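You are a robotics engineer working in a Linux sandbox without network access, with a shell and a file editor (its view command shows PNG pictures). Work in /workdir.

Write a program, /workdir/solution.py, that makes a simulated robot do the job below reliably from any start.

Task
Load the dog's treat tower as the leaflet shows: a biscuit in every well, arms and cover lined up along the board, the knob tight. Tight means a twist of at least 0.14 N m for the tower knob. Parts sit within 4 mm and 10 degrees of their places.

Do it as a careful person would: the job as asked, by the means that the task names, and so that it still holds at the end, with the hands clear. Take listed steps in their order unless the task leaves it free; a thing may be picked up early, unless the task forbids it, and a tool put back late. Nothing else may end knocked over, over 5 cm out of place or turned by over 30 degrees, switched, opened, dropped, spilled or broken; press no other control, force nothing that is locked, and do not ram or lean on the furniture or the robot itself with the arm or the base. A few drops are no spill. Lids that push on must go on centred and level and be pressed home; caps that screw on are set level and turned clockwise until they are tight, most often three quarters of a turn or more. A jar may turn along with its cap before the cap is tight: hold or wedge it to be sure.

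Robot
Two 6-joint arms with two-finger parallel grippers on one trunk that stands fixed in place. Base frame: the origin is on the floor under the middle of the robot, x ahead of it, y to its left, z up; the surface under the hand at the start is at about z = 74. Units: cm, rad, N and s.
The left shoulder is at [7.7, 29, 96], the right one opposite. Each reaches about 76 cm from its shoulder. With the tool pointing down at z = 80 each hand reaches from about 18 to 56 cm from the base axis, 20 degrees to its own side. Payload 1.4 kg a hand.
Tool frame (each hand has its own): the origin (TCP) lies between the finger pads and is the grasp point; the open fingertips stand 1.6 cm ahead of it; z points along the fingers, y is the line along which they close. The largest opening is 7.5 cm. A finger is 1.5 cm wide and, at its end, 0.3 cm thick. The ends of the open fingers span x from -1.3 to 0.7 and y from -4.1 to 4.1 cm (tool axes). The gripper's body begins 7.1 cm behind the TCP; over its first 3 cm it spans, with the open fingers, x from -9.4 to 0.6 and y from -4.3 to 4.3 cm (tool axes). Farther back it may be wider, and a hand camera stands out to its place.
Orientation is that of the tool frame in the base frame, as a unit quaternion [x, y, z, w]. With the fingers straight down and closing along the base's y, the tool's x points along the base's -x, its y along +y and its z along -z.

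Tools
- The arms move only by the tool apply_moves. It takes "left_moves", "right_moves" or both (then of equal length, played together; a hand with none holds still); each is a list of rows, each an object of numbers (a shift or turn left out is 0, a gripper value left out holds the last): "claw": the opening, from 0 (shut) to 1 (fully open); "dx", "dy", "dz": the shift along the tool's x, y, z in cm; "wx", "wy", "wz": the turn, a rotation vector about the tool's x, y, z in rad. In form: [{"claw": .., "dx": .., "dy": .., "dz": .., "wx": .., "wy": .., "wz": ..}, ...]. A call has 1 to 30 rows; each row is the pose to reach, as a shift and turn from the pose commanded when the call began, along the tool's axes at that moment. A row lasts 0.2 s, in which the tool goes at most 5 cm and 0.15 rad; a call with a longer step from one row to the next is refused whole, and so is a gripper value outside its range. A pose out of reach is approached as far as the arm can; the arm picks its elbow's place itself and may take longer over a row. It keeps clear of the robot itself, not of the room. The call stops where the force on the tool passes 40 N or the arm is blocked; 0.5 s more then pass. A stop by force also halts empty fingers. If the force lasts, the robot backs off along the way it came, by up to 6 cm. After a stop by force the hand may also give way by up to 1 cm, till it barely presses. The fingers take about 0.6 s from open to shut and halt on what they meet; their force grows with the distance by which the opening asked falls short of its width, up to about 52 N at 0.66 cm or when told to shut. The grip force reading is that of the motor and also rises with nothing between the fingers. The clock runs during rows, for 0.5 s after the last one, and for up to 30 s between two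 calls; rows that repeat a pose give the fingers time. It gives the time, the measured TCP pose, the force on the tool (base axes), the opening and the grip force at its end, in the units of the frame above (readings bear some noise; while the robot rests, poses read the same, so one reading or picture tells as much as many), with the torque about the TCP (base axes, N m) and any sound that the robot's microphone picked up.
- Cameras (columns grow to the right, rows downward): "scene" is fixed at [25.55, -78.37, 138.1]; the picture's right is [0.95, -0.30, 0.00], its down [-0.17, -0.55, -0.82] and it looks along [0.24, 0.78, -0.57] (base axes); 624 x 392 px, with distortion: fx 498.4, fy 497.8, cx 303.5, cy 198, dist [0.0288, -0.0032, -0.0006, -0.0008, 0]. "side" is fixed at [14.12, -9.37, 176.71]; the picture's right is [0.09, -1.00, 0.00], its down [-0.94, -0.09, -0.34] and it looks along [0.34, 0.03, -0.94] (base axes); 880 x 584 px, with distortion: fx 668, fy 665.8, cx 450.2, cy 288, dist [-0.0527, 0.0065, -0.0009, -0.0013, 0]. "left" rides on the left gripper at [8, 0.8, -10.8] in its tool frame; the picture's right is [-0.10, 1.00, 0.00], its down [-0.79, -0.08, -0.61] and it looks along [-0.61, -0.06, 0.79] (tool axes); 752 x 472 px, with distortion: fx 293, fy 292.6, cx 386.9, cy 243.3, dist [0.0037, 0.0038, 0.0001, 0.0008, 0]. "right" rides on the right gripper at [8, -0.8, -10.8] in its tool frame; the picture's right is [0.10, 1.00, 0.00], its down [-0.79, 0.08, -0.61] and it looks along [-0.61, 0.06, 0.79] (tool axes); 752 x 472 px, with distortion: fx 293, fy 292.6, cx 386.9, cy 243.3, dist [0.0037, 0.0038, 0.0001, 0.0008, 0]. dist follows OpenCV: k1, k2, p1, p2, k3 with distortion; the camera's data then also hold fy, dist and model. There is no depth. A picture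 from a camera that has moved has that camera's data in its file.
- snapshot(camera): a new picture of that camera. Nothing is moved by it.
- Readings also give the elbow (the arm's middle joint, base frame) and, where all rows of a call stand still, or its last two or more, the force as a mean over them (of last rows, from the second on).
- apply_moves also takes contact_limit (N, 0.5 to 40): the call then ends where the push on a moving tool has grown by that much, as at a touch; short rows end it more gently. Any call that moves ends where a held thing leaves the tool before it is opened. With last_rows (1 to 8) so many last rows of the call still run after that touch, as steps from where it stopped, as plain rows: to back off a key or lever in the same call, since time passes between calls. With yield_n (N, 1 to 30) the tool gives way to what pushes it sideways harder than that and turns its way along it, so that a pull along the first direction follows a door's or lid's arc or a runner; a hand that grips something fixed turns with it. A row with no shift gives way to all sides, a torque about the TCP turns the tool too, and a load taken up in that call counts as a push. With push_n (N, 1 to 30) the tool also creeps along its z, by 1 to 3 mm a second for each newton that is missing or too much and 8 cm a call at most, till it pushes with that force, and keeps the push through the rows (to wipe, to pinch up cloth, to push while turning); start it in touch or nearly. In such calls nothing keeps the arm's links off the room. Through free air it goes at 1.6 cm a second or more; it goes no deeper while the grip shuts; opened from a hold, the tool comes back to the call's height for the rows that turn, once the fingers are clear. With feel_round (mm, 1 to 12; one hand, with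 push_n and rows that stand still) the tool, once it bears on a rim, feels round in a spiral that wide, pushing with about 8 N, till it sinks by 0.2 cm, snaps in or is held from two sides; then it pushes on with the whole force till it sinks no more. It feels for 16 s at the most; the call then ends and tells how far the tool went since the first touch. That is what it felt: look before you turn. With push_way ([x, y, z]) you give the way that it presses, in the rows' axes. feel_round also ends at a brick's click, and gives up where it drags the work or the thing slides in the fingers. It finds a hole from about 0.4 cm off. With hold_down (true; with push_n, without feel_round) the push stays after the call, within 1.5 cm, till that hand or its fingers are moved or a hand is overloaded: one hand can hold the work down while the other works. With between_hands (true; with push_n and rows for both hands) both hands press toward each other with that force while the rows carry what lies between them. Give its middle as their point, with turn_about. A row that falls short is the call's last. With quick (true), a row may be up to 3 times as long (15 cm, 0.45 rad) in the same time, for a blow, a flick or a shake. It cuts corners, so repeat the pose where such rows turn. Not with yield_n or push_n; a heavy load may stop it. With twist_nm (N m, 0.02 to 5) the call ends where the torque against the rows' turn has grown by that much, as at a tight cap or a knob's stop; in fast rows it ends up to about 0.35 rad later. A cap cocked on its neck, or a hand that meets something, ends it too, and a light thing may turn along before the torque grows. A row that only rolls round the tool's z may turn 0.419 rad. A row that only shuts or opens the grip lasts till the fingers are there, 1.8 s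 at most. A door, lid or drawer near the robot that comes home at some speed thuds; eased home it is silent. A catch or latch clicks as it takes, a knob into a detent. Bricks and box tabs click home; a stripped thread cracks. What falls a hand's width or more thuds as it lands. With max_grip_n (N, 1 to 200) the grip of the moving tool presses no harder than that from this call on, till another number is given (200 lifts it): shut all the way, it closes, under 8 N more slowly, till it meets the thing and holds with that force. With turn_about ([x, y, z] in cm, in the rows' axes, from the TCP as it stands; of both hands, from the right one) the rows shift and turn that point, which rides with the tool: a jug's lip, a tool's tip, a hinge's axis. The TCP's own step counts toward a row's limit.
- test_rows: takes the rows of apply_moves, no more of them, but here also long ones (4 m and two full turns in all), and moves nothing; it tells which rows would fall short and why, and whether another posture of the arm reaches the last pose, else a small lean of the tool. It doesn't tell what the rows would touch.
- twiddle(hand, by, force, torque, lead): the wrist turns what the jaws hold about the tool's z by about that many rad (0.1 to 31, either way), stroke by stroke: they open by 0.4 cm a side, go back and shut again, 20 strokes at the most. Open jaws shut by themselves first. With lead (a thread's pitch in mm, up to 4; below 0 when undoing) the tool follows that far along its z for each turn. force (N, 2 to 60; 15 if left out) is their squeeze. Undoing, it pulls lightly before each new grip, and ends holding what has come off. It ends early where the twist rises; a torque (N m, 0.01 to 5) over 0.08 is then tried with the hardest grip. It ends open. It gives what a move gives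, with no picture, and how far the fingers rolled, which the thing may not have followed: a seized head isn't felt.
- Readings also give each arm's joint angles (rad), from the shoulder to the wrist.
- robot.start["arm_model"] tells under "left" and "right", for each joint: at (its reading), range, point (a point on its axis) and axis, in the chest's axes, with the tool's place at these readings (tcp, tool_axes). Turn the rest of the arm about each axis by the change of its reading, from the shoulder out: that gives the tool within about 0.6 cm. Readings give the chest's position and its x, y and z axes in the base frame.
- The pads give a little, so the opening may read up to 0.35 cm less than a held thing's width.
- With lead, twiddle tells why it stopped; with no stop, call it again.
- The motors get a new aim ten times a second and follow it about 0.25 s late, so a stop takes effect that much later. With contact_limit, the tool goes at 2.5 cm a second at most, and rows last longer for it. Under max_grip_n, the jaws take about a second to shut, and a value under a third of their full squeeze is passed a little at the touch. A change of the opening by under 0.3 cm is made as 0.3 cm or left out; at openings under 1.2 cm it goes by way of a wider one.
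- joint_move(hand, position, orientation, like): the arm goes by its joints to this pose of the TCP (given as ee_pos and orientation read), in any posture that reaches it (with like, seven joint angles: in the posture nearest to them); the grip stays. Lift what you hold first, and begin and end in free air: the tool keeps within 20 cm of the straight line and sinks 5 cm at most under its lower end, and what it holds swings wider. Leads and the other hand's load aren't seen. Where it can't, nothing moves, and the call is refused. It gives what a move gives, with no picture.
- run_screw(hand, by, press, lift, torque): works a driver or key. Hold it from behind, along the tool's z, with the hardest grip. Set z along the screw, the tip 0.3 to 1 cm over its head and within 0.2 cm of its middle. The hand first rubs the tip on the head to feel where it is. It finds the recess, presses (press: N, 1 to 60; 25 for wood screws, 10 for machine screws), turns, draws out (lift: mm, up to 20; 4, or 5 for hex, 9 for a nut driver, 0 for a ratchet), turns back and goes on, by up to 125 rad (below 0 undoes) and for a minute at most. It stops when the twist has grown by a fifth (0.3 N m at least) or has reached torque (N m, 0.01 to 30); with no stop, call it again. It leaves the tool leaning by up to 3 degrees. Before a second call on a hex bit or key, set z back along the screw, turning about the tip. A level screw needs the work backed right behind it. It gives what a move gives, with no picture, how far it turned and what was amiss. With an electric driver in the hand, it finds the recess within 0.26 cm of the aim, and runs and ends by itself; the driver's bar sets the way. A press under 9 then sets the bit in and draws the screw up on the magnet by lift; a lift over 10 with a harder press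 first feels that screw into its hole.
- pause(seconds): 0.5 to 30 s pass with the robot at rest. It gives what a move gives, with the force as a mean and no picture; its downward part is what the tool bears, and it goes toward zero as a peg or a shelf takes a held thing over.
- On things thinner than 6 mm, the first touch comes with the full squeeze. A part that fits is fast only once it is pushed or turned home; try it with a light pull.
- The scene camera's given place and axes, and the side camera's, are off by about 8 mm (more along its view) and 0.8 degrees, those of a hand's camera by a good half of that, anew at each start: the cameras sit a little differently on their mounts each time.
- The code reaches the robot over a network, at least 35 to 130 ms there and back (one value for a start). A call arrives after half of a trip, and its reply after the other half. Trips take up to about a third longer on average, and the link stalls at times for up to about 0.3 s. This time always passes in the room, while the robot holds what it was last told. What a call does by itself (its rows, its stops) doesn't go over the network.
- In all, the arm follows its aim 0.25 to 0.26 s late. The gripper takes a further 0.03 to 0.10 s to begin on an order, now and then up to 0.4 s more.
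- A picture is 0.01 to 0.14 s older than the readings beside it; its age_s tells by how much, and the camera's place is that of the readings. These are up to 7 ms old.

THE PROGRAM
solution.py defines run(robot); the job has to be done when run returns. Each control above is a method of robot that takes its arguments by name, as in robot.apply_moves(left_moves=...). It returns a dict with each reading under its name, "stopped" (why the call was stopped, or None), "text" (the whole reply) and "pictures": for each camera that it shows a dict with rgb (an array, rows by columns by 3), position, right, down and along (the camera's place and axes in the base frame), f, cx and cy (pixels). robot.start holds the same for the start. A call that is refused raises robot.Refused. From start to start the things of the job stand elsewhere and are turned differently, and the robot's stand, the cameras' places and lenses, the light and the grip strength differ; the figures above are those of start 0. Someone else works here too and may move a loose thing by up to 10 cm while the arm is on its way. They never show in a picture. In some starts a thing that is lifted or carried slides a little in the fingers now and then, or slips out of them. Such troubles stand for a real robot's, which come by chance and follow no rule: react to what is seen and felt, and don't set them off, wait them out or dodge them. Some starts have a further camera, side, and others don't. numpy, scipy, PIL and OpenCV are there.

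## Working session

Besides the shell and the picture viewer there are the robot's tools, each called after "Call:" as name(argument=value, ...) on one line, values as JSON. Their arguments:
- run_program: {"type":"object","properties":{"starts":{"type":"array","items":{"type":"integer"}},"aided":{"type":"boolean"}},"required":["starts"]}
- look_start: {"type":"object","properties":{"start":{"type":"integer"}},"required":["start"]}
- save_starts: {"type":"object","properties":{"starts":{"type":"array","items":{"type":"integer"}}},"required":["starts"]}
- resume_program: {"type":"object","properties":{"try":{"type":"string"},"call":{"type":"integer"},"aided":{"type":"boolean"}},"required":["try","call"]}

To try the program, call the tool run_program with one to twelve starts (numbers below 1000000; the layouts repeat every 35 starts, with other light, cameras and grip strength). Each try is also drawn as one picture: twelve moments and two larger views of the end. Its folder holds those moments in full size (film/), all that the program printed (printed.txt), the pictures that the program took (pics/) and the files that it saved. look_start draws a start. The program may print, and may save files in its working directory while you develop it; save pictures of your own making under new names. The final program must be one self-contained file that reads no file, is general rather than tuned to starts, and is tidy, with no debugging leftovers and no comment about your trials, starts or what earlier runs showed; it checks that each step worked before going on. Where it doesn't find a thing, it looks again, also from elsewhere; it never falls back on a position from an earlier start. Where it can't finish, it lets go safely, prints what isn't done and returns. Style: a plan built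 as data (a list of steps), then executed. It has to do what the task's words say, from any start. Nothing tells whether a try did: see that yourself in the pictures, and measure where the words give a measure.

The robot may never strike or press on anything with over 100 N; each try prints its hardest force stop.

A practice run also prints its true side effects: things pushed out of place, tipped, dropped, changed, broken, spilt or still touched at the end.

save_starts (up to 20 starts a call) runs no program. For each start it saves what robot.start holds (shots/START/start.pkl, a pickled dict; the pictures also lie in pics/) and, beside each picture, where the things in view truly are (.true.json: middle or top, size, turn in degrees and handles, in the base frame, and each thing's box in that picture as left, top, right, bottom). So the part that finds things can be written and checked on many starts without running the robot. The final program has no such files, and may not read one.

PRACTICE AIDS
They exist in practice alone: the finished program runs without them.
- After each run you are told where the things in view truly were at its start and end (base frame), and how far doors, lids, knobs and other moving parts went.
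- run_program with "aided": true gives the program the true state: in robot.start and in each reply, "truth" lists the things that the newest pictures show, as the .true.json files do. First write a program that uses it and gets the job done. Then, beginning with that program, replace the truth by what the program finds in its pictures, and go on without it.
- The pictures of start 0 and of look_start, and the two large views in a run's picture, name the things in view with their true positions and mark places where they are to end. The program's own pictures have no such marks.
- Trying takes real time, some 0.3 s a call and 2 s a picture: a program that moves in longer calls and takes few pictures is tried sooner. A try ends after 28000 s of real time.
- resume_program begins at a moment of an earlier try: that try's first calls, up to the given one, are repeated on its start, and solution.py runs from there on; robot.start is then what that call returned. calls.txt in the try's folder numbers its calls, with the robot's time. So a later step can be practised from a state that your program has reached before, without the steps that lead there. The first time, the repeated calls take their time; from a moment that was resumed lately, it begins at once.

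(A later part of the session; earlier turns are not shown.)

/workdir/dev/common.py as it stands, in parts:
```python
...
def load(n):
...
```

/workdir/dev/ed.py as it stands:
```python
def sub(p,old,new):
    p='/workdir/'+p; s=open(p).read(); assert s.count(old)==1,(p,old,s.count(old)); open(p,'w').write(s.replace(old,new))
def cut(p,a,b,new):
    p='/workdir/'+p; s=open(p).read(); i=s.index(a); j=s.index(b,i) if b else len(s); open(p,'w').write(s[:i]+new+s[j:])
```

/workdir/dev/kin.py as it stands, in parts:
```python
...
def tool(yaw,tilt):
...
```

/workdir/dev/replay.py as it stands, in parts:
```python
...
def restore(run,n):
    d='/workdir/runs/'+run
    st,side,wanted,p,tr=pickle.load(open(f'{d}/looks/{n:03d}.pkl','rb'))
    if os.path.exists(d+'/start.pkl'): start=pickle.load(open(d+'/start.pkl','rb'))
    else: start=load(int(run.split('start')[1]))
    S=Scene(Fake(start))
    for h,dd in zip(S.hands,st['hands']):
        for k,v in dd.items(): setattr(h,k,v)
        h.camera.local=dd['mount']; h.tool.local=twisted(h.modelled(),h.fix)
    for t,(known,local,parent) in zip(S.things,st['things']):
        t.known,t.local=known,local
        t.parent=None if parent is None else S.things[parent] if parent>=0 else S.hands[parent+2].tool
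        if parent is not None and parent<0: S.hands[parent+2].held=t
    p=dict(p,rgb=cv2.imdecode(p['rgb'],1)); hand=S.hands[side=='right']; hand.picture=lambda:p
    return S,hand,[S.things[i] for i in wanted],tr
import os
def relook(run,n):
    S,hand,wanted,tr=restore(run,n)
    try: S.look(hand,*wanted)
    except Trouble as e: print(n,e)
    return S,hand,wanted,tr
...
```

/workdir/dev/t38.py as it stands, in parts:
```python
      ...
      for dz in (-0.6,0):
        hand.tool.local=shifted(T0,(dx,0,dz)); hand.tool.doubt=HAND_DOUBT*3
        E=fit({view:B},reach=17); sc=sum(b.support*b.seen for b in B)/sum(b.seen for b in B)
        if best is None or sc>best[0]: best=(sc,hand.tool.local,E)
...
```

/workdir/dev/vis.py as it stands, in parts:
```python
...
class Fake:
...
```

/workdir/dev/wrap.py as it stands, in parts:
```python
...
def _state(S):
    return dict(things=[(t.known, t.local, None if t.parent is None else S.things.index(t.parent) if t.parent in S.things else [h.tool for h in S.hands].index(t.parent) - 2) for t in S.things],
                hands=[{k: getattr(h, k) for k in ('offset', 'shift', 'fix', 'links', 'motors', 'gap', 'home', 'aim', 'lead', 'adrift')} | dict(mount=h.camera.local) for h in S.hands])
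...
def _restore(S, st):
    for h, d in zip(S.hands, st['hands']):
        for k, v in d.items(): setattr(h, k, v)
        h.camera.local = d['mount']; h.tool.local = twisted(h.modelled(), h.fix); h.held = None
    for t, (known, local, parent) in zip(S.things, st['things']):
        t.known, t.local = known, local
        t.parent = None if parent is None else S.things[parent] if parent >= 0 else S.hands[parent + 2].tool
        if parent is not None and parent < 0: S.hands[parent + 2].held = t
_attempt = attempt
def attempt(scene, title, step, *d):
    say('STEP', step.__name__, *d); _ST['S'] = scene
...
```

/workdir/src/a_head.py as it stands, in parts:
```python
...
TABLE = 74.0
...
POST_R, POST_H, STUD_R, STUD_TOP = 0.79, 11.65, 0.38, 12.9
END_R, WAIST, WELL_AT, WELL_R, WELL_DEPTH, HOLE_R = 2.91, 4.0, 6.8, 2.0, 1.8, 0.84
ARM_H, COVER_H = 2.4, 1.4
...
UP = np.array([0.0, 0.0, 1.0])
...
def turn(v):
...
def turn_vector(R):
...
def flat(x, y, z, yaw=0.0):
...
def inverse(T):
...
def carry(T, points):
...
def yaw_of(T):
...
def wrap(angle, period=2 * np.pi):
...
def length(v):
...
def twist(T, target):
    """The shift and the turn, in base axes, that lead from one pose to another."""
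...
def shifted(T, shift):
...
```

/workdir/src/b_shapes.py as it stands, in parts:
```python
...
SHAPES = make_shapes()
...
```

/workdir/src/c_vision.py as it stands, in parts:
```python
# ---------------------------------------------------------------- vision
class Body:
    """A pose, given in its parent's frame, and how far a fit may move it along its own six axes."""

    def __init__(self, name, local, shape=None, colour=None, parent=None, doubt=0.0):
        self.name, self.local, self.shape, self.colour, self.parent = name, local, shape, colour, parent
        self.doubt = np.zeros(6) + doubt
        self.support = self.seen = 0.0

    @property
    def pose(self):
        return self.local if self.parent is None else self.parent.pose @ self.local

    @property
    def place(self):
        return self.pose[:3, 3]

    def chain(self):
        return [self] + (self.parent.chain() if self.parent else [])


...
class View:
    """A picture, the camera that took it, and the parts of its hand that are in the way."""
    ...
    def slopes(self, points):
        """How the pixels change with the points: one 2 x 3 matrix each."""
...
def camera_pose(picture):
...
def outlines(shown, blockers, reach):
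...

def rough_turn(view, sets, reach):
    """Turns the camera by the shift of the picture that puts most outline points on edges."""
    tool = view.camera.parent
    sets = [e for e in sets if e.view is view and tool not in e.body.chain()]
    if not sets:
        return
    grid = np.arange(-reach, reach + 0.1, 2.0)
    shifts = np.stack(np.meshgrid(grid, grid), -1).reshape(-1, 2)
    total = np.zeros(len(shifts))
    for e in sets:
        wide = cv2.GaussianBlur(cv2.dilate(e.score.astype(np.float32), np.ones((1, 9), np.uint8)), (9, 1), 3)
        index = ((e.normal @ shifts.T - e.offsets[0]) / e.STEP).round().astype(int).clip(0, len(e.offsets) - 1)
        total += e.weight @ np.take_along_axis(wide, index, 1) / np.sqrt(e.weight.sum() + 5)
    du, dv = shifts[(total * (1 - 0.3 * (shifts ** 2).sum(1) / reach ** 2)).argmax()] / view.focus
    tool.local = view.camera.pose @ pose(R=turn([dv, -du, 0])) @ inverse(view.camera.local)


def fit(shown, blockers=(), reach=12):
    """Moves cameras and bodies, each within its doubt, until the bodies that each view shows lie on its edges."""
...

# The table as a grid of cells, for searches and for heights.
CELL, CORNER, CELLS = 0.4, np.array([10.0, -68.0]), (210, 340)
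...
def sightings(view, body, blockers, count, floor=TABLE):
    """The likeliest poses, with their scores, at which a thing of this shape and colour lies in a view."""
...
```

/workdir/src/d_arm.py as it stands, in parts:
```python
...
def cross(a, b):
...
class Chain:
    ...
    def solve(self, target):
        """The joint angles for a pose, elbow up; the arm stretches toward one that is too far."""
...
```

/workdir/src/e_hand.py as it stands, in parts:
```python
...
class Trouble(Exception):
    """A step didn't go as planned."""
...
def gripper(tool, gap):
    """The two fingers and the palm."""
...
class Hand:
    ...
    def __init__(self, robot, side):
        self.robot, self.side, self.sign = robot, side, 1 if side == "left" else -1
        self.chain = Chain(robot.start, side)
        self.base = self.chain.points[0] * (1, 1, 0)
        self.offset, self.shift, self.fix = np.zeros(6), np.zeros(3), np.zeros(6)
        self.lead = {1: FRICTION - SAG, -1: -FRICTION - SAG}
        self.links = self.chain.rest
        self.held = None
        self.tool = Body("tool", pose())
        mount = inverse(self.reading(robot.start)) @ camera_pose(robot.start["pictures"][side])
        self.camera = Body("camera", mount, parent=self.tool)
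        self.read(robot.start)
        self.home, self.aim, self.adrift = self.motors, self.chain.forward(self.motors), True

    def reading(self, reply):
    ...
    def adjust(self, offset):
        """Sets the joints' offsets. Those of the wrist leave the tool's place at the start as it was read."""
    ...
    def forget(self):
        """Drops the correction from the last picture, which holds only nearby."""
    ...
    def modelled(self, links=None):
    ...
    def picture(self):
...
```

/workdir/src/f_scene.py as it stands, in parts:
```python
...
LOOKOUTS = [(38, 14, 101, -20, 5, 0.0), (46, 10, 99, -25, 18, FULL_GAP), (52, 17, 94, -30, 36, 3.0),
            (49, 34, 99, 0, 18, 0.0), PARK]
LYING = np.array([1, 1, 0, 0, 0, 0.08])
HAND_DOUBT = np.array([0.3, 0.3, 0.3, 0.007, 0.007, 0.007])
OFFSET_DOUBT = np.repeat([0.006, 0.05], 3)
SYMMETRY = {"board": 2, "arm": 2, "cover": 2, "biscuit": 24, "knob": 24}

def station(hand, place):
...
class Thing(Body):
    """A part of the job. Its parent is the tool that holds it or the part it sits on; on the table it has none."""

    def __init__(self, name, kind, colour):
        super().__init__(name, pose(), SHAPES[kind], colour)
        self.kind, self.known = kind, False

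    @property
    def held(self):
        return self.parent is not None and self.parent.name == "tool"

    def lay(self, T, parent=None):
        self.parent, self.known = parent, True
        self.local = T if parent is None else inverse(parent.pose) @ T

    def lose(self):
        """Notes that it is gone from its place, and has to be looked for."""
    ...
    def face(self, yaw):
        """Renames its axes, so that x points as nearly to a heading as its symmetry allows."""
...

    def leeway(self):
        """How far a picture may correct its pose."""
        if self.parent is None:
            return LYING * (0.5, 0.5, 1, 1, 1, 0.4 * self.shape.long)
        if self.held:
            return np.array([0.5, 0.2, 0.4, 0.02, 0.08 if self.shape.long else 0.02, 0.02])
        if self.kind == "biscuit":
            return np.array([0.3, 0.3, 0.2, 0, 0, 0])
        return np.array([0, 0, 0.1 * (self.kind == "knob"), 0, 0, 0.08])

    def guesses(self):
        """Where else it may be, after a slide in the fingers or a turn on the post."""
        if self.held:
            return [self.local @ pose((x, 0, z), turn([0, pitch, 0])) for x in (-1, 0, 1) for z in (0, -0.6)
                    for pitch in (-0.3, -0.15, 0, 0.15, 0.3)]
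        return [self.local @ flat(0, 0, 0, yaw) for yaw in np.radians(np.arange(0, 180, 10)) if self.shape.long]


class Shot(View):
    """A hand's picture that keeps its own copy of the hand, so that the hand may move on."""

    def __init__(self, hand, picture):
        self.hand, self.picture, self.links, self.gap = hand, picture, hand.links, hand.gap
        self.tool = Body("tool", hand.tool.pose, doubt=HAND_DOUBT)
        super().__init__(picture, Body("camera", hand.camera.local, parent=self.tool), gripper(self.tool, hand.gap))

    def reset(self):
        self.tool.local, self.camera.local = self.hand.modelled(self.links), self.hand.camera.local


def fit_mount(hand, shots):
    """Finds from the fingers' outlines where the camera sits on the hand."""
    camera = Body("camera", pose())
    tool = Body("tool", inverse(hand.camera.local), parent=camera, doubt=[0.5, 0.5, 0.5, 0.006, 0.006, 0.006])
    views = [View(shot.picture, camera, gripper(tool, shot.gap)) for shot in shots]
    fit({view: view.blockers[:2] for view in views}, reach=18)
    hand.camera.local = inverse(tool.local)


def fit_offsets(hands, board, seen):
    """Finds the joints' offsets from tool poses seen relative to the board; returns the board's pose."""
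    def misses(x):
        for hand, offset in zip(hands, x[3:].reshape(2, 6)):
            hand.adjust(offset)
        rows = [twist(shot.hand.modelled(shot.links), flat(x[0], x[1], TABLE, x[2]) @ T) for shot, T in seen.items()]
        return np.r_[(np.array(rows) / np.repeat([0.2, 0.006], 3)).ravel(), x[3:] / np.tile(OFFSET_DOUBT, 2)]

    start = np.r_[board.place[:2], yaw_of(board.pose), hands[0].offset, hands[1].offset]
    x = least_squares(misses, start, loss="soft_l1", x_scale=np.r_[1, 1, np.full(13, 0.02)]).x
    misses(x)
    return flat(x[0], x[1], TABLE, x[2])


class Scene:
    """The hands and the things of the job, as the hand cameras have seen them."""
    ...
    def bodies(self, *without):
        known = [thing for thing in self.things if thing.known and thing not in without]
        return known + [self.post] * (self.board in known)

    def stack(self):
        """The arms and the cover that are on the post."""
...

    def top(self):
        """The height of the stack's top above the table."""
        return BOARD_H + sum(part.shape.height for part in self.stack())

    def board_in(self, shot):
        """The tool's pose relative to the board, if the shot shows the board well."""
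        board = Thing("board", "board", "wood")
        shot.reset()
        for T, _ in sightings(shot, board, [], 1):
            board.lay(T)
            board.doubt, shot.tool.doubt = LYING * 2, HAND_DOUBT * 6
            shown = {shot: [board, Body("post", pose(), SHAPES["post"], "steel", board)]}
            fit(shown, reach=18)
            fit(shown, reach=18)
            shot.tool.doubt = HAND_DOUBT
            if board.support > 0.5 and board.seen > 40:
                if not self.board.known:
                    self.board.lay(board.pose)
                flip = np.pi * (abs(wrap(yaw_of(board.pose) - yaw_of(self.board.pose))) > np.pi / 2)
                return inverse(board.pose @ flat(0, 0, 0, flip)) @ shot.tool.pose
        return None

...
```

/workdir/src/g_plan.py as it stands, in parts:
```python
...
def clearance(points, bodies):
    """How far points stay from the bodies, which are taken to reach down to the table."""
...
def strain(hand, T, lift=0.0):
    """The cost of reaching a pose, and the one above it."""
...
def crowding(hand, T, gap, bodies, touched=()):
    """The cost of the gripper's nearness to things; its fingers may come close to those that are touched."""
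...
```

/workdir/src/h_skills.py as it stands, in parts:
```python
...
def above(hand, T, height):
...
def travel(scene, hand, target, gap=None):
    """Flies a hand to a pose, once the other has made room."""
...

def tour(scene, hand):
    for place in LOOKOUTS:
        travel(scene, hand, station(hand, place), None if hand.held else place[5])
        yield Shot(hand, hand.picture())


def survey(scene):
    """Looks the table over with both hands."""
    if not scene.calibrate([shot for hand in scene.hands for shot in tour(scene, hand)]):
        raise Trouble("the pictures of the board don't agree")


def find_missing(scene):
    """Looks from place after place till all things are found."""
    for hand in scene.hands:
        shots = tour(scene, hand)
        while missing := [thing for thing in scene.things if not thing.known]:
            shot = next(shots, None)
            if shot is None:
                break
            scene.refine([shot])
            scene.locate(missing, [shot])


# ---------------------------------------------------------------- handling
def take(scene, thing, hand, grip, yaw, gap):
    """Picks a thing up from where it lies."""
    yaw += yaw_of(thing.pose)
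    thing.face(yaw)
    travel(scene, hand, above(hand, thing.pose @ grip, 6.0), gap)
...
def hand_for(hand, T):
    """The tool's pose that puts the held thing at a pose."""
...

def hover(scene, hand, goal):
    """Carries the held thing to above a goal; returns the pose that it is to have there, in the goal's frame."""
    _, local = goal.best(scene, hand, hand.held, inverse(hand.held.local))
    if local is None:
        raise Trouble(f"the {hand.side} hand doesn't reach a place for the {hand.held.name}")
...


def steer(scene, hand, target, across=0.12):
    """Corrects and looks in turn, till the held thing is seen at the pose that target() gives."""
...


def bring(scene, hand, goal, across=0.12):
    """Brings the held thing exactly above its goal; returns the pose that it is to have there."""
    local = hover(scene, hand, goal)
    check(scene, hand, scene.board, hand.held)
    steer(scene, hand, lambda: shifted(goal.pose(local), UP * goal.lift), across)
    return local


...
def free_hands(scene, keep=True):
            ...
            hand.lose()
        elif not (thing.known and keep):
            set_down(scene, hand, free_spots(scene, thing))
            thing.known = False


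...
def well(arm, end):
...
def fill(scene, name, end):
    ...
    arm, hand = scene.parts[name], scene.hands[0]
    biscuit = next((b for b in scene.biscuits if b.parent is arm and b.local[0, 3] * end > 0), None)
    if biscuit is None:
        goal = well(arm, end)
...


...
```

```bash
cd /workdir && rm -rf src_old4 && cp -r src src_old4 && cd dev && cat > x.py <<'E'
from ed import *
V='src/c_vision.py'
cut(V,'class Body:','    @property\n    def pose','''class Body:
    """A pose, given in its parent's frame; how much of its outline the last fit saw, and what share of that fitted."""

    def __init__(self, name, local, shape=None, colour=None, parent=None):
        self.name, self.local, self.shape, self.colour, self.parent = name, local, shape, colour, parent
        self.seen = self.support = 0.0

''')
cut(V,'def rough_turn','# The table as a grid','''def fit(shown, doubts, blockers=(), reach=17):
    """Lays the bodies that each view shows on its edges, by moving each doubted pose along its own six axes."""
    nodes = list(doubts)
    slot = {node: slice(6 * i, 6 * i + 6) for i, node in enumerate(nodes)}
    start = [node.local for node in nodes]
    stiffness = np.concatenate([np.maximum(doubts[node], 1e-5) ** -2.0 for node in nodes])
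    for stage, widths in ((reach, np.array([12, 9, 7, 5]) * reach / 18), (9, (5, 4, 3, 2.2)), (4, (2, 1.5, 1.2, 1.2))):
        sets = outlines(shown, blockers, stage)
        for width in widths:
            H = np.diag(stiffness)
            away = [inverse(a) @ node.local for a, node in zip(start, nodes)]
            g = -stiffness * np.concatenate([np.r_[d[:3, 3], turn_vector(d[:3, :3])] for d in away])
            for e in sets:
                world, miss, weight = e.misses(width)
                pull = np.einsum("ni,nij->nj", e.normal, e.view.slopes(world))
                J = np.zeros((e.count, len(g)))
                for sign, chain in ((1, e.body.chain()), (-1, e.view.camera.chain())):
                    for node in slot.keys() & chain:
                        R, levers = node.pose[:3, :3], world - node.place
                        J[:, slot[node]] += sign * np.c_[pull @ R, np.cross(levers, pull) @ R]
                weight = weight / (0.7 * width) ** 2
                H += J.T @ (J * weight[:, None])
                g += J.T @ (miss * weight)
            step = np.linalg.solve(H, g)
            for node in nodes:
                s = step[slot[node]]
                node.local = node.local @ pose(s[:3], turn(s[3:]))
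    for body in {body for group in shown.values() for body in group}:
        own = [e for e in sets if e.body is body]
        body.seen = sum(e.weight.sum() for e in own)
        body.support = sum(e.misses(2.0)[2].sum() for e in own) / (body.seen + 1e-9)
    return sets


def merit(bodies):
    """The share of several bodies' outlines that fitted."""
    return sum(body.support * body.seen for body in bodies) / (sum(body.seen for body in bodies) + 1e-9)


''')

H='src/e_hand.py'
sub(H,'''        mount = inverse(self.reading(robot.start)) @ camera_pose(robot.start["pictures"][side])
        self.camera = Body("camera", mount, parent=self.tool)
''','''        self.mount = inverse(self.reading(robot.start)) @ camera_pose(robot.start["pictures"][side])
        self.camera = Body("camera", self.mount, parent=self.tool)
''')

S='src/f_scene.py'
sub(S,'''SYMMETRY =''','''HAND_MISSES = [(x, y, z) for x in (-1.2, 0, 1.2) for y in (-1.0, 0, 1.0) for z in (-0.7, 0)]
SYMMETRY =''')
sub(S,'''        self.kind, self.known = kind, False
''','''        self.kind, self.known, self.laid = kind, False, self.local
''')
sub(S,'''        self.local = T if parent is None''','''        self.local = self.laid = T if parent is None''')
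cut(S,'    def leeway(self)','class Shot','''    def leeway(self):
        """How far a picture may correct its pose. The board is held firmest, as the hands go by it."""
        if self.kind == "board":
            return LYING * (0.12, 0.12, 1, 1, 1, 0.4)
        if self.parent is None:
            return LYING * (0.5, 0.5, 1, 1, 1, 0.4 * self.shape.long)
        if self.kind == "biscuit":
            return np.array([0.1, 0.2, 0.4, 0, 0, 0] if self.held else [0.3, 0.3, 0.2, 0, 0, 0])
        if self.held:
            return np.array([0.5, 0.2, 0.4, 0.02, 0.08 if self.shape.long else 0.02, 0.02])
        return np.array([0, 0, 0.1 * (self.kind == "knob"), 0, 0, 0.08])

    def guesses(self):
        """Where else it may be, after a slide in the fingers or a turn on the post."""
        if not self.shape.long:
            return [self.local @ pose(UP * z) for z in (-0.5, -1.0) if self.held]
        if self.held:
            return [self.local @ pose((x, 0, z), turn([0, pitch, 0])) for x in (-1, 0, 1) for z in (0, -0.6)
                    for pitch in (-0.3, -0.15, 0, 0.15, 0.3)]
        return [self.local @ flat(0, 0, 0, yaw) for yaw in np.radians(np.arange(0, 180, 10))]


''')
sub(S,'Body("tool", hand.tool.pose, doubt=HAND_DOUBT)','Body("tool", hand.tool.pose)')
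cut(S,'    tool = Body("tool", inverse(hand.camera.local)','    hand.camera.local = inverse(tool.local)','''    tool = Body("tool", inverse(hand.mount), parent=camera)
    views = [View(shot.picture, camera, gripper(tool, shot.gap)) for shot in shots]
    fit({view: view.blockers[:2] for view in views}, {tool: np.repeat([0.5, 0.006], 3)}, reach=18)
''')
cut(S,'    start = np.r_[board.place[:2]','    misses(x)\n    return','''    start = np.r_[board.place[:2], yaw_of(board.pose), hands[0].offset, hands[1].offset]
    most = np.r_[np.full(3, np.inf), 4 * np.tile(OFFSET_DOUBT, 2)]
    x = least_squares(misses, start, bounds=(-most, most), loss="soft_l1", x_scale=np.r_[1, 1, np.full(13, 0.02)]).x
''')
cut(S,'    def board_in(self, shot)',None,'''    def in_well(self, arm, end):
        return next((b for b in self.biscuits if b.parent is arm and b.local[0, 3] * end > 0), None)

    def board_in(self, shot):
        """The tool's pose relative to the board, if the shot shows the board well."""
        board = Thing("board", "board", "wood")
        shot.reset()
        for T, _ in sightings(shot, board, [], 1):
            board.lay(T)
            shown = {shot: [board, Body("post", pose(), SHAPES["post"], "steel", board)]}
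            for _ in range(2):
                fit(shown, {board: LYING * 2, shot.tool: HAND_DOUBT * 6}, reach=18)
            if board.support > 0.5 and board.seen > 40:
                if not self.board.known:
                    self.board.lay(board.pose)
                board.face(yaw_of(self.board.pose))
                return inverse(board.pose) @ shot.tool.pose
        return None

    def calibrate(self, shots):
        """Finds the cameras' mounts, the joints' offsets and all things; says whether the shots agree."""
        for thing in self.things:
            thing.known = False
        for hand in self.hands:
            hand.adjust(np.zeros(6))
            fit_mount(hand, [shot for shot in shots if shot.hand is hand])
        for _ in range(2):
            seen = {shot: T for shot in shots if (T := self.board_in(shot)) is not None}
            if len({shot.hand for shot in seen}) < 2:
                return False
            self.board.lay(fit_offsets(self.hands, self.board, seen))
        for shot in shots:
            shot.reset()
        self.refine(shots, reach=14)
        self.locate(self.things[1:], shots)
        edges = self.refine(shots, HAND_DOUBT * 3, reach=14)
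        if any(e.misses(2.0)[2].sum() < 0.45 * e.weight.sum() for e in edges if e.body is self.board and e.weight.sum() > 30):
            return False
        back = inverse(self.board.pose)
        change = fit_offsets(self.hands, self.board, {shot: back @ shot.tool.pose for shot in shots}) @ back
        for thing in self.things:
            thing.local = change @ thing.local
        return True

    def seats(self, thing):
        """The poses on the tower, each with its parent, into which a thing may have fallen from where it was lost."""
        if thing.kind == "biscuit":
            seats = [(arm.pose @ flat(end * WELL_AT, 0, ARM_H - WELL_DEPTH), arm) for arm in self.stack()[-1:]
                     for end in (1, -1) if not self.in_well(arm, end)]
        elif thing.kind == "knob":
            seats = [(self.board.pose @ flat(0, 0, STUD_TOP - 0.3), self.board)]
        else:
            seats = [(flat(*self.board.place[:2], TABLE + self.top(), yaw_of(thing.pose) + aside), self.board)
                     for aside in (0, -0.2, 0.2)]
        return [(T, parent) for T, parent in seats if self.board.known and length(twist(T, thing.pose)[:2]) < 3]

    def spots(self, thing, views, count):
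        """The likeliest poses of a loose thing: on the table or, if it was lost above them, on the board or the stack."""
        others = self.bodies()
        found = [s for view in views for s in sightings(view, thing, others, count)]
        if not thing.shape.long and clearance(thing.place, [self.board]) < 0:
            for floor in [self.board, *self.stack()[-1:]]:
                height = floor.place[2] + floor.shape.height
                beside = [body for body in others if body.place[2] > floor.place[2] or body.parent is None is not floor]
                found += [(T, score) for view in views for T, score in sightings(view, thing, beside, count, height)
                          if clearance(T[:3, 3] - 0.3 * UP, [floor]) < 0]
        spots = []
        for T, _ in sorted(found, key=lambda s: -s[1]):
            if all(length(twist(T, other) * (1, 1, 1, 8, 8, 8)) > 1.2 for other in spots):
                spots.append(T)
        return spots[:count + 8]

    def bears_out(self, thing, T, parent, views):
        """Whether the views show a thing at or near a pose; if so, it is known to be there."""
        was = thing.local
        thing.lay(T, parent)
        thing.face(yaw_of(was))
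        fit({view: [thing] for view in views}, {thing: thing.leeway() if parent else LYING}, self.bodies(), reach=14)
        if thing.support < 0.45 or thing.seen < 4 or not parent and clearance(thing.place + UP, self.bodies(thing)) < 0.8:
            thing.local, thing.parent, thing.known = was, None, False
        return thing.known

    def locate(self, things, views, within=np.inf):
        """Searches the views for things that are missing, within a distance of where each was."""
        for thing in things:
            thing.known = False
        for thing in things:
            any(self.bears_out(thing, T, parent, views) for T, parent in self.seats(thing))
        for colour in dict.fromkeys(thing.colour for thing in things if not thing.known):
            wanted = [thing for thing in things if thing.colour == colour and not thing.known]
            for T in self.spots(wanted[0], views, len(wanted) + 2):
                if wanted and length(twist(T, wanted[0].pose)[:2]) < within and self.bears_out(wanted[0], T, None, views):
                    wanted.pop(0)

    def refine(self, views, doubt=HAND_DOUBT, reach=17):
        """Fits the hands and the known things; what the views don't bear out stays where it was."""
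        bodies = self.bodies()
        before = {thing: thing.local for thing in self.things if thing.known}
        doubts = {view.camera.parent: doubt for view in views} | {thing: thing.leeway() for thing in before}
        edges = fit({view: bodies for view in views}, doubts, reach=reach)
        tower = [self.board, *self.stack()]
        self.board.support, self.board.seen = max(self.board.support, merit(tower)), sum(part.seen for part in tower)
        for thing, local in before.items():
            if thing.support < 0.3 or thing.seen < 4:
                thing.local = local
        return edges

    def reconsider(self, view, node, doubt, guesses, bodies):
        """Tries other poses for a hand or a thing, and goes on from the one with which some bodies fit best."""
        best, most = node.local, merit(bodies) + 0.05
        for node.local in guesses:
            fit({view: bodies}, {node: doubt}, self.bodies())
            if merit(bodies) > most and sum(body.seen for body in bodies) > 8:
                best, most = node.local, merit(bodies)
        node.local = best
        self.refine([view])

    def look(self, hand, *wanted):
        """Corrects a hand and the things from a picture, and searches it for what has been moved."""
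        view, start = View(hand.picture(), hand.camera, gripper(hand.tool, hand.gap)), hand.tool.local
        if hand.held in self.biscuits:
            hand.held.local = hand.held.laid
        self.refine([view])
        if self.board in wanted and self.board.known and self.board.support < 0.6:
            guesses = [shifted(start, miss) for miss in HAND_MISSES]
            self.reconsider(view, hand.tool, HAND_DOUBT, guesses, [self.board, self.post, *self.stack()])
        odd = [thing for thing in self.things if thing.parent is None and (
            thing in wanted and not (thing.known and thing.support > 0.55)
            or thing.known and thing.seen > 12 and thing.support < 0.25)]
        if odd:
            hand.tool.local = start
            for thing in odd:
                local, support = thing.local, thing.support * thing.known
                self.locate([thing], [view], within=13.0)
                if support > max(0.35, thing.support * thing.known):
                    thing.lay(local)
            self.refine([view])
        for thing in wanted:
            if thing.parent and self.board.known and thing.support < 0.42 and thing.seen > 8:
                self.reconsider(view, thing, thing.leeway(), thing.guesses(), [thing])
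        hand.fix = twist(hand.modelled(), hand.tool.pose)
        for thing in wanted:
            felt = thing is hand.held and thing.kind == "biscuit" and hand.squeeze > 0.6
            if not thing.known or thing.support < 0.3 and not felt:
                thing.known = thing.parent is not None and not thing.held
                raise Trouble(f"the {thing.name} isn't where it was")
''')

K='src/h_skills.py'
cut(K,'def tour(scene, hand)','# ---------------------------------------------------------------- handling','''def tour(scene, hand):
    """Takes a picture from each of a hand's lookouts."""
    shots = []
    for place in LOOKOUTS:
        travel(scene, hand, station(hand, place), place[5])
        shots.append(Shot(hand, hand.picture()))
    return shots


def survey(scene):
    """Looks the table over with both hands."""
    if not scene.calibrate([shot for hand in scene.hands for shot in tour(scene, hand)]):
        for hand in scene.hands:
            hand.adjust(np.zeros(6))
        raise Trouble("the pictures of the board don't agree")


def find_missing(scene):
    """Looks the table over again with each free hand, till all things are found."""
    shots = []
    for hand in scene.hands:
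        missing = [thing for thing in scene.things if not thing.known]
        if missing and not hand.held:
            shots += tour(scene, hand)
            scene.refine(shots)
            scene.locate(missing, shots)


''')
sub(K,'''        elif not (thing.known and keep):
''','''        elif not (thing.known and keep):
            thing.local = thing.local if thing.known else thing.laid
''')
sub(K,'''    biscuit = next((b for b in scene.biscuits if b.parent is arm and b.local[0, 3] * end > 0), None)
''','''    biscuit = scene.in_well(arm, end)
''')
sub(S,'''            hand.adjust(np.zeros(6))
''','')
sub('dev/wrap.py',"things=[(t.known, t.local,","laid=[t.laid for t in S.things], things=[(t.known, t.local,")
sub('dev/wrap.py',"        if parent is not None and parent < 0: S.hands[parent + 2].held = t\n","        if parent is not None and parent < 0: S.hands[parent + 2].held = t\n    for t, l in zip(S.things, st.get('laid') or [t.local for t in S.things]): t.laid = l\n")
sub('dev/replay.py',"    p=dict(p,rgb","    for t,l in zip(S.things,st.get('laid') or [t.local for t in S.things]): t.laid=l\n    p=dict(p,rgb")
sub('dev/replay.py',"import os\n","import os\n_rf=Scene.refine\ndef _refine(S,*a,**k): S.edges=_rf(S,*a,**k); return S.edges\nScene.refine=_refine\n")
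E
python3 x.py && python3 replay.py 037_start15 56 57 58 59
```

```text
56 board 0.82/71 green arm 0.49/128
57 the board isn't where it was
57 board 0.07/12 green arm 0.52/131
58 the board isn't where it was
58 board 0.02/4 green arm 0.48/131
59 the board isn't where it was
59 board 0.02/8 green arm 0.48/131
```

```bash
cd /workdir/dev && cat > x.py <<'E'
from ed import *
S='src/f_scene.py'
sub(S,'''        known = [thing for thing in self.things if thing.known and thing not in without]
''','''        """What is known to be on the table or in a hand, but for some things and all that sits on them."""
        known = [thing for thing in self.things if thing.known and not set(without) & set(thing.chain())]
''')
sub(S,'''body.place[2] > floor.place[2] or body.parent is None is not floor]''','''body.place[2] + body.shape.height > height + 0.1]''')
sub(S,'''        fit({view: [thing] for view in views}, {thing: thing.leeway() if parent else LYING}, self.bodies(), reach=14)
''','''        shown = [body for body in self.bodies() if thing in body.chain()]
        fit({view: shown for view in views}, {thing: thing.leeway() if parent else LYING}, self.bodies(), reach=14)
''')
E
python3 x.py; cat > t41.py <<'E'
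from replay import *
import vis
_f=vis.fit
def f(shown,doubts,*a,**k):
    r=_f(shown,doubts,*a,**k); b=list(shown.values())[0]
    print([n.name for n in doubts][:2],' '.join('%s %.2f/%d'%(x.name[:4],x.support,x.seen) for x in b if x.seen>3), twist(h.modelled(),h.tool.pose)*[1,1,1,57,57,57]); return r
vis.fit=f
S,h,w,tr=restore(sys.argv[1],int(sys.argv[2])); print([t.known for t in S.things])
S.look(h,*w)
E
python3 t41.py 037_start15 58 2>&1 | tail -32 | cut -c1-150
```

```text
[False, True, True, True, True, True, True, True, True, True, True, True]
['tool', 'blue arm'] yell 0.02/4 gree 0.48/131 cove 0.93/24 [-0.39 -0.07 -0.39 -0.44  0.33  0.41]
['tool', 'blue arm'] gree 0.48/131 cove 0.93/24 [-0.17 -0.06 -0.32 -0.43  0.2   0.19]
Traceback (most recent call last):
  File "/workdir/dev/t41.py", line 9, in <module>
    S.look(h,*w)
    ~~~~~~^^^^^^
  File "/workdir/src/f_scene.py", line 272, in look
    raise Trouble(f"the {thing.name} isn't where it was")
vis.Trouble: the board isn't where it was
```

```bash
cd /workdir/dev && cat > t42.py <<'E'
# calibrate again on saved surveys
from replay import *
import glob
KEY={'board': 'treat', 'blue arm': 'blue', 'yellow arm': 'yellow', 'green arm': 'green', 'cover': 'white', 'knob': 'tower', 'biscuit': 'dog'}
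def shots_of(S,f):
    out=[]
    for side,links,gap,p in pickle.load(open(f,'rb')):
        h=S.hands[side=='right']; h.links,h.gap=links,gap; h.forget(); out.append(Shot(h,dict(p,rgb=cv2.imdecode(p['rgb'],1))))
    return out
if __name__=='__main__':
  for run in sys.argv[1:]:
    d='/workdir/runs/'+run; S=Scene(Fake(pickle.load(open(d+'/start.pkl','rb'))))
    for f in sorted(glob.glob(d+'/survey_*.pkl'))[:2]:
        t=time.time(); ok=S.calibrate(shots_of(S,f))
        print(run,f[-8:-4],ok,*[np.degrees(h.offset).round(1) for h in S.hands],'known',sum(t.known for t in S.things),'%.0fs'%(time.time()-t),S.board.place[:2])
        if ok: break
        for h in S.hands: h.adjust(np.zeros(6))
E
python3 t42.py 037_start{0,6,15,2} & python3 t42.py 037_start{4,8,12,27}; wait; grep -h "offsets" ../runs/037_start{6,15,2,4}/log.txt
```

```text
037_start0 0025 False [0. 0. 0. 0. 0. 0.] [0. 0. 0. 0. 0. 0.] known 1 4s [62.75 -3.27]
037_start0 0046 False [0. 0. 0. 0. 0. 0.] [0. 0. 0. 0. 0. 0.] known 1 3s [62.71 -4.46]
037_start6 0025 True [-0.1  0.   0.1 -0.1  0.   2.9] [ 0.1 -0.   0.2  0.4  2.  -0.3] known 12 26s [61.21  8.78]
037_start15 0025 True [-0.2  0.   0.2 -0.  -0.7  1.4] [-0.6  0.   0.2  3.6  1.  -4.3] known 12 27s [59.6   3.49]
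037_start2 0025 True [-0.4 -0.1  0.   0.9 -2.9 -0.1] [-0.4 -0.   0.1 -0.1 -0.3 -3.1] known 12 28s [ 59.91 -15.01]
037_start4 0025 True [-0.2 -0.   0.1  2.2  0.2 -1.9] [-0.3 -0.1  0.1  0.4 -0.6 -0.1] known 12 26s [55.52 -1.28]
037_start8 0025 True [-0.2  0.1  0.2 -1.4  0.5 -1. ] [-0.7 -0.   0.1  1.3  1.5 -4.8] known 12 26s [63.77 -2.58]
037_start12 0025 True [-0.2  0.   0.2  0.1 -1.2  1.7] [-0.2 -0.   0.1 -0.2 -1.7  1.4] known 12 26s [63.82 -3.91]
037_start27 0025 True [-0.3 -0.   0.1  2.3 -1.3 -4.1] [-0.2  0.   0.1 -2.1 -0.1  1.1] known 12 28s [59.02 -9.25]
  25    36  offsets [-0.1  0.   0.1 -0.2  0.   2.9] [ 0.1 -0.   0.2  0.4  2.  -0.3] known 12
  25    35  offsets [-0.2  0.   0.2 -0.1 -0.7  1.4] [-0.6  0.   0.2  3.6  1.  -4.3] known 12
  25    35  offsets [-0.3 -0.1  0.   0.9 -2.9 -0. ] [-0.3  0.   0.1 -0.2 -0.2 -3.1] known 12
  25    34  offsets [-0.3 -0.   0.1  2.2  0.2 -1.9] [-0.3 -0.1  0.1  0.4 -0.6 -0.1] known 12
```

```bash
cd /workdir/dev && cat > t43.py <<'E'
# replay all looks; report troubles and large errors against the truth, relative to the board
from replay import *
import glob
KEY={'board': 'treat', 'blue arm': 'blue', 'yellow arm': 'yellow', 'green arm': 'green', 'cover': 'white', 'knob': 'tower', 'biscuit': 'dog'}
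def err(S,w,tr):
    b=[x for x in tr if 'board' in x['name']]; c=[x for x in tr if x['name'].startswith(KEY[w.name])]
    if not b or not c: return None
    b=b[0]; Bt=flat(*b['centre'][:2],74,np.radians(b['yaw']))
    if abs(wrap(yaw_of(Bt)-yaw_of(S.board.pose)))>1.5: Bt=Bt@flat(0,0,0,np.pi)
    e=carry(Bt@inverse(S.board.pose)@w.pose,(0,0,w.shape.height/2))
    return min((e-x['centre'] for x in c),key=length)
if __name__=='__main__':
  for run in sys.argv[1:]:
    E={}; laid=None; t0=time.time()
    for f in sorted(glob.glob(f'/workdir/runs/{run}/looks/*.pkl')):
        n=int(f[-7:-4]); S,hand,wanted,tr=restore(run,n)
        if not S.board.known: continue
        if hand.held is None: laid=None
        elif laid is None: laid=hand.held.local
        if hand.held: hand.held.laid=laid; hand.squeeze=2
        try: S.look(hand,*wanted)
        except Trouble as e: print(run,n,e); continue
        if hand.held in wanted and (e:=err(S,hand.held,tr)) is not None:
            E.setdefault(hand.held.kind,[]).append(e)
            if length(e[:2])>0.3: print('   ',run,n,hand.held.name,e,'%.2f'%hand.held.support)
    print(run,*['%s rms %s'%(k,np.sqrt((np.array(v)**2).mean(0))) for k,v in E.items()],'%.0fs'%(time.time()-t0))
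E
python3 t43.py 037_start{2,6,8,12} > o1.txt & python3 t43.py 037_start{27,4,15} > o2.txt; wait; cat o1.txt o2.txt
```

```text
    037_start2 21 biscuit [-0.34  0.03  0.07] 0.56
037_start2 arm rms [0.16 0.14 0.15] biscuit rms [0.16 0.06 0.06] cover rms [0.04 0.03 0.12] knob rms [0.1  0.08 0.15] 47s
    037_start6 17 biscuit [-0.43  0.11  0.13] 0.62
    037_start6 18 biscuit [0.31 0.02 0.01] 0.52
    037_start6 24 yellow arm [-0.02  0.33  0.05] 0.37
    037_start6 43 biscuit [ 0.24 -0.27 -0.11] 0.56
    037_start6 44 biscuit [ 0.23 -0.22  0.  ] 0.61
037_start6 59 the blue arm isn't where it was
    037_start6 68 biscuit [-0.49  0.13  0.17] 0.68
037_start6 123 the blue arm isn't where it was
037_start6 arm rms [0.09 0.18 0.22] biscuit rms [0.22 0.09 0.08] cover rms [0.04 0.1  0.06] knob rms [0.2  0.06 0.09] 114s
    037_start8 21 biscuit [ 0.32 -0.22 -0.09] 0.46
    037_start8 23 biscuit [ 0.25 -0.2  -0.05] 0.36
    037_start8 26 biscuit [ 0.36 -0.06  0.17] 0.36
037_start8 arm rms [0.18 0.09 0.14] biscuit rms [0.2  0.17 0.13] 9s
037_start12 16 the biscuit isn't where it was
037_start12 17 the biscuit isn't where it was
037_start12 18 the biscuit isn't where it was
037_start12 19 the biscuit isn't where it was
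037_start12 arm rms [0.15 0.12 0.11] 7s
037_start27 arm rms [0.12 0.18 0.1 ] biscuit rms [0.08 0.06 0.05] cover rms [0.08 0.03 0.08] knob rms [0.09 0.03 0.06] 34s
    037_start4 3 blue arm [-0.25  0.41 -0.16] 0.44
    037_start4 23 yellow arm [-0.03 -1.15 -0.14] 0.47
    037_start4 24 yellow arm [-0.06 -1.21 -0.18] 0.49
037_start4 64 the biscuit isn't where it was
037_start4 65 the biscuit isn't where it was
037_start4 66 the biscuit isn't where it was
037_start4 67 the biscuit isn't where it was
037_start4 68 the biscuit isn't where it was
037_start4 arm rms [0.12 0.66 0.16] biscuit rms [0.09 0.14 0.08] 30s
037_start15 arm rms [0.08 0.1  0.17] biscuit rms [0.07 0.06 0.05] 22s
```

```bash
cd /workdir/dev && grep -h " look 2[2-8] " ../runs/037_start4/log.txt | cut -c1-190; grep -h " look \(1[5-9]\|59\|60\|6[78]\) " ../runs/037_start6/log.txt | cut -c1-190;  python3 replay.py 037_start4 23 25 037_start6:17 037_start6:24
```

```text
 139   272  look 22 l d[ 0.  -0.   0.  -0.   0.1  0. ] yello 0.56/142 0.5s
 144   282  look 23 l d[-0.1  0.1 -0.3  0.1  0.2 -0.2] board 0.74/31 yello 0.49/124 est[-0.02  0.32 17.09] true[ 1.11  0.28 17.2 ] yaw 25.8/26 tilt 0.8/0 SLID [-0.02 -0.07 -0.42] 1.1 0.1s
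 150   289  look 24 l d[ 0.   0.2 -0.1  0.3  0.1  0. ] board 0.79/41 yello 0.52/124 est[ 1.22 -0.09 14.84] true[ 1.3  -0.12 15.  ] yaw 29.7/31 tilt 0.4/0 0.1s
 153   292  look 25 l d[-0.  -0.   0.   0.1 -0.1  0. ] board 0.83/38 yello 0.52/124 est[ 0.    0.04 15.05] true[ 0.  -0.  15.2] yaw 29.9/31 tilt 0.2/1 0.1s
 160   304  look 26 l d[ 0.1  0.   0.   0.1  0.4 -0. ] board 0.84/197 yello 0.76/84 yaw 30.3/31 0.1s
 164   313  look 27 l d[-0.   0.3 -0.1  0.5  0.  -0. ] board 0.74/267 yello 0.79/108 yaw 30.4/31 0.2s
 168   319  look 28 l d[ 0.   0.   0.  -0.2  0.4 -0. ] board 0.83/263 blue  0.83/63 yaw -7.3/-7 yello 0.74/130 yaw 1.3/1 0.2s
  91   192  look 15 l d[-0.1  0.1 -0.4  0.8 -0.9  0.1] biscu 0.82/29 0.2s
  93   195  look 16 l d[-0.2 -0.1  0.1 -0.1  0.2  0. ] biscu 0.70/27 0.2s
 110   217  look 17 l d[ 0.1 -0.1 -0.1  0.7 -0.7 -0.1] board 0.74/204 biscu 0.64/20 est[-6.55 -1.85 10.23] true[-6.64 -2.28 10.1 ] yaw -87.1/81 tilt 0.7/0 0.2s
 113   220  look 18 l d[ 0.3 -0.1 -0.1  0.5  0.4  0.1] board 0.68/217 biscu 0.57/20 est[-6.64 -2.07  7.69] true[-6.63 -1.88  7.7 ] yaw -87.7/80 tilt 1.3/1 0.2s
 120   230  look 19 l d[-0.1  0.   0.  -0.3 -0.   0. ] board 0.71/175 biscu 0.68/20 est[-6.85  0.29  7.69] true[-6.8   0.32  7.6 ] yaw 78.8/66 tilt 0.3/1 0.1s
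 306   564  look 59 l d[-0.  -0.2 -0.  -0.2  0.3 -0. ] board 0.71/243 blue  0.50/36 yaw 0.0/0 yello 0.50/46 yaw 0.1/1 green 0.60/103 yaw -0.1/0 0.2s
 308   572  look 60 l d[-0.1  0.2 -0.1  0.2 -0.9 -0. ] biscu 0.81/29 0.3s
 332   610  look 67 l d[-0.   0.  -0.  -0.1  0.3  0.1] biscu 0.76/27 0.2s
 338   621  look 68 l d[-0.1 -0.1 -0.1  0.7  0.2 -0.1] board 0.78/157 biscu 0.73/21 est[-6.84  1.17 15.56] true[-6.99  0.62 15.4 ] yaw 61.9/38 tilt 0.4/1 0.2s
23 board 0.72/30 yellow arm 0.47/123
25 board 0.78/38 yellow arm 0.50/124
17 board 0.69/204 biscuit 0.62/20
24 board 0.85/25 yellow arm 0.37/124
```

View /workdir/dev/a.png

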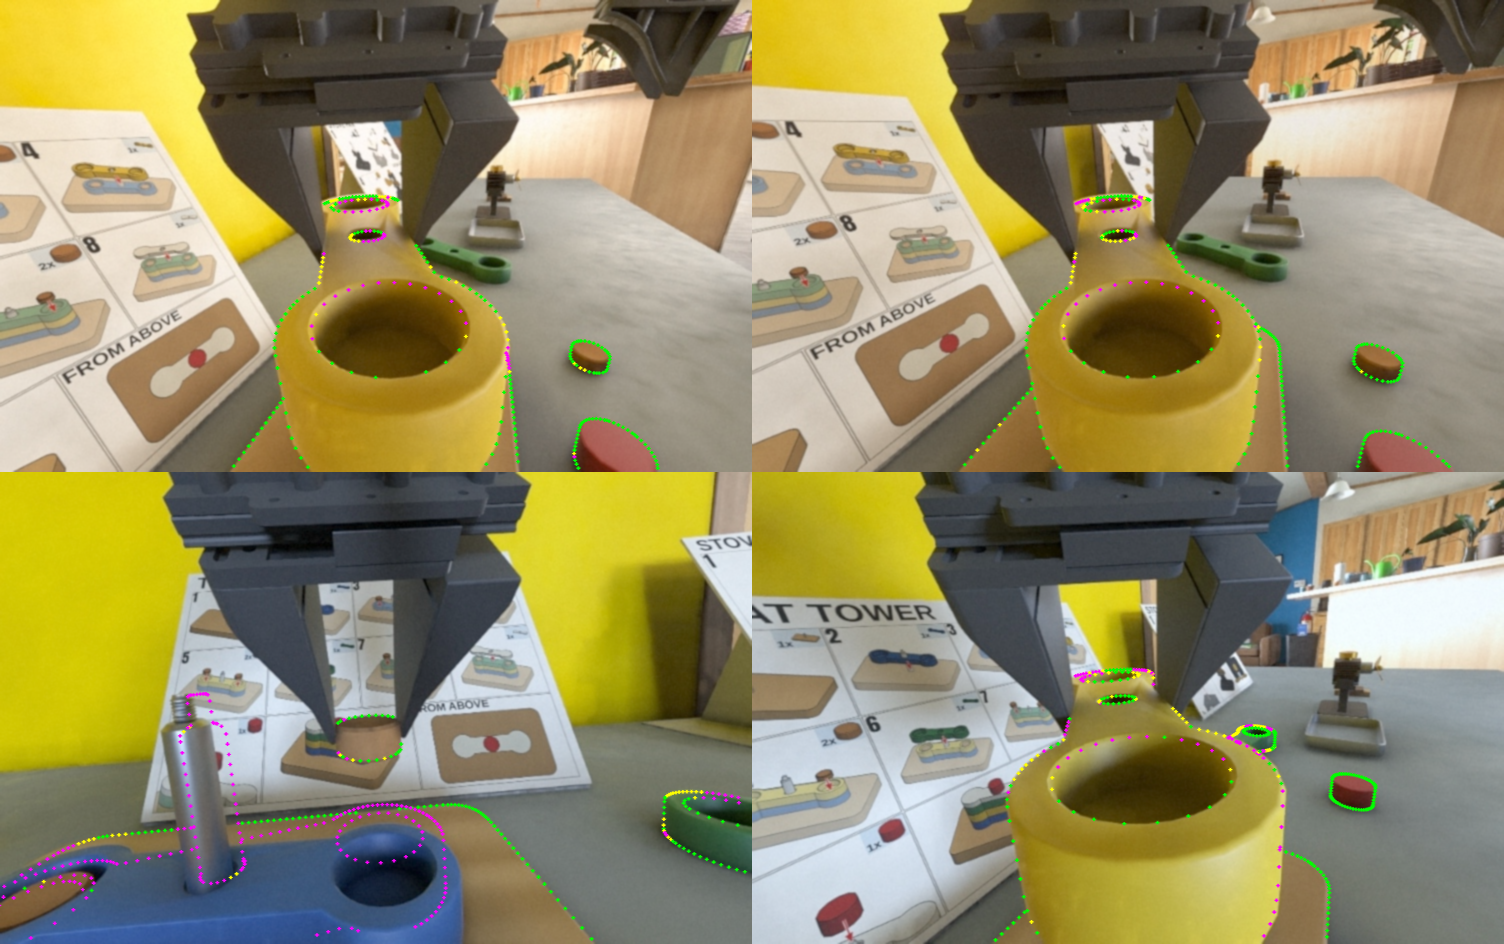

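```bash
cd /workdir/dev && cat > x.py <<'E'
from ed import *
S='src/f_scene.py'
sub(S,'''        if self.kind == "board":
            return LYING * (0.12, 0.12, 1, 1, 1, 0.4)
        if self.parent is None:
            return LYING * (0.5, 0.5, 1, 1, 1, 0.4 * self.shape.long)
''','''        if self.parent is None:
            shift = 0.12 if self.kind == "board" else 0.25
            return np.array([shift, shift, 0, 0, 0, 0.03 * self.shape.long])
''')
sub(S,'''        tower = [self.board, *self.stack()]
        self.board.support, self.board.seen = max(self.board.support, merit(tower)), sum(part.seen for part in tower)
''','''        if merit(self.tower()) > self.board.support:
            self.board.support, self.board.seen = merit(self.tower()), sum(body.seen for body in self.tower())
''')
sub(S,'''    def top(self):''','''    def tower(self):
        return [self.board, self.post, *self.stack()]

    def top(self):''')
sub(S,'''        if self.board in wanted and self.board.known and self.board.support < 0.6:
            guesses = [shifted(start, miss) for miss in HAND_MISSES]
            self.reconsider(view, hand.tool, HAND_DOUBT, guesses, [self.board, self.post, *self.stack()])
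''','''        if self.board in wanted and self.board.known and merit(self.tower()) < 0.6:
            self.reconsider(view, hand.tool, HAND_DOUBT, [shifted(start, miss) for miss in HAND_MISSES], self.tower())
''')
K='src/h_skills.py'
cut(K,'def hover(scene','def steer','''def hover(scene, hand, goal, aside=0.0):
    """Carries the held thing to above a goal, or beside that; returns the pose that it is to have, in the goal's frame."""
    _, local = goal.best(scene, hand, hand.held, inverse(hand.held.local))
    if local is None:
        raise Trouble(f"the {hand.side} hand doesn't reach a place for the {hand.held.name}")
    over = hand_for(hand, goal.pose(local))
    poses = [above(hand, over @ pose((0, y, 0)), goal.lift + 2.5) for y in (aside, -aside)]
    travel(scene, hand, min(poses, key=lambda T: strain(hand, T) + crowding(hand, T, hand.gap, []) + T[0, 3]))
    return local


''')
sub(K,'''    """Brings the held thing exactly above its goal; returns the pose that it is to have there."""
    local = hover(scene, hand, goal)
''','''    """Brings the held thing exactly above its goal; returns the pose that it is to have there.

    A long part hides what lies under it, so the first look is taken from the side.
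    """
    local = hover(scene, hand, goal, 9.0 * hand.held.shape.long)
''')
E
python3 x.py; python3 t41.py 037_start6 17 2>&1 | tail -22 | cut -c1-150 | sed -n '1p;2p;21,22p';  python3 t41.py 037_start6 59 2>&1 | grep -v "^ " | cut -c1-170 | sed -n '2,4p;20,24p'
```

```text
[True, True, True, True, True, True, True, True, True, True, True, True]
['tool', 'board'] boar 0.68/81 blue 0.11/127 gree 0.41/44 bisc 0.96/10 bisc 0.62/20 post 0.03/40 [ 0.25  0.05 -0.09  0.51 -0.97 -0.4 ]
['tool', 'board'] boar 0.77/85 blue 0.20/112 gree 0.52/44 bisc 0.71/8 bisc 0.64/20 post 0.19/41 [ 1.08 -0.13 -0.25  0.56  0.57 -0.85]
['tool', 'board'] boar 0.78/56 blue 0.29/35 yell 0.45/46 gree 0.56/103 knob 0.71/15 post 0.17/13 [ 0.07 -0.11  0.09 -0.08  1.57 -0.03]
['tool'] boar 0.23/55 post 0.12/13 blue 0.02/37 yell 0.07/47 gree 0.16/105 [-0.54 -0.74 -0.21 -0.21  0.35  0.86]
['tool'] boar 0.79/56 post 0.17/13 blue 0.18/38 yell 0.44/46 gree 0.55/103 [ 0.04 -0.11  0.11  0.01  1.57  0.11]
['tool'] boar 0.62/57 post 0.09/13 blue 0.40/38 yell 0.09/45 gree 0.40/100 [ 0.24  0.16 -0.01 -0.44  1.67 -0.39]
['tool', 'board'] boar 0.78/56 blue 0.29/35 yell 0.44/46 gree 0.57/103 knob 0.71/15 post 0.15/13 [ 0.08 -0.12  0.11  0.    1.71 -0.  ]
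['blue arm'] blue 0.30/35 [ 0.08 -0.12  0.11  0.    1.71 -0.  ]
['blue arm'] blue 0.15/33 [ 0.08 -0.12  0.11  0.    1.71 -0.  ]
['blue arm'] blue 0.05/37 [ 0.08 -0.12  0.11  0.    1.71 -0.  ]
```

```bash
cd /workdir/dev && sed -i 's/hand.tool.local=shifted(T0,(dx,0,dz)); hand.tool.doubt=HAND_DOUBT\*3/hand.tool.local=shifted(T0,(dx,0,dz))/; s/E=fit({view:B},reach=17)/E=fit({view:B},{hand.tool:HAND_DOUBT*3},reach=17)/' t38.py && python3 t38.py 037_start6 17 59 && python3 - <<'E'
import sys; sys.argv=['x']
from replay import *
for n in (14,15,16,17,18,19,57,58,59):
    S,h,w,tr=restore('037_start6',n); b=[x for x in tr if 'board' in x['name']]
    print(n,S.board.place[:2],np.degrees(yaw_of(S.board.pose)).round(1),b and (b[0]['centre'],b[0]['yaw']))
E
```

```text
17 0.55 true-model [-0.07 -0.04 -0.28  0.55  0.17 -0.39] fix [0. 0. 0. 0. 0. 0.] q [0.53 1.17 0.63 0.64 1.98 0.4 ]
   in hand true [ 1.01 -0.01  1.97] est [0.78 0.   2.13]
59 0.55 true-model [-0.03 -0.09 -0.08 -0.21  0.69  0.18] fix [ 0.05  0.02 -0.04 -0.    0.86 -0.01] q [ 0.07  0.73  1.32  0.51  0.9  -0.82]
14 [61.54  8.8 ] 90.9 ([61.3, 8.8, 80.4], 91.0)
15 [61.47  8.94] 91.3 ([61.3, 8.8, 80.4], 91.0)
16 [61.61  8.62] 91.4 ([61.3, 8.8, 80.4], 91.0)
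17 [62.54  8.8 ] 92.1 ([61.3, 8.8, 80.4], 91.0)
18 [62.08  8.68] 91.0 ([61.3, 8.8, 80.4], 91.0)
19 [61.72  8.6 ] 90.8 ([61.3, 8.8, 80.4], 91.0)
57 [61.42  8.54] 91.2 ([61.3, 8.8, 80.4], 91.0)
58 [61.28  8.8 ] 91.0 ([61.3, 8.8, 80.4], 91.0)
59 [61.27  8.69] 90.7 ([61.3, 8.8, 80.4], 91.0)
```

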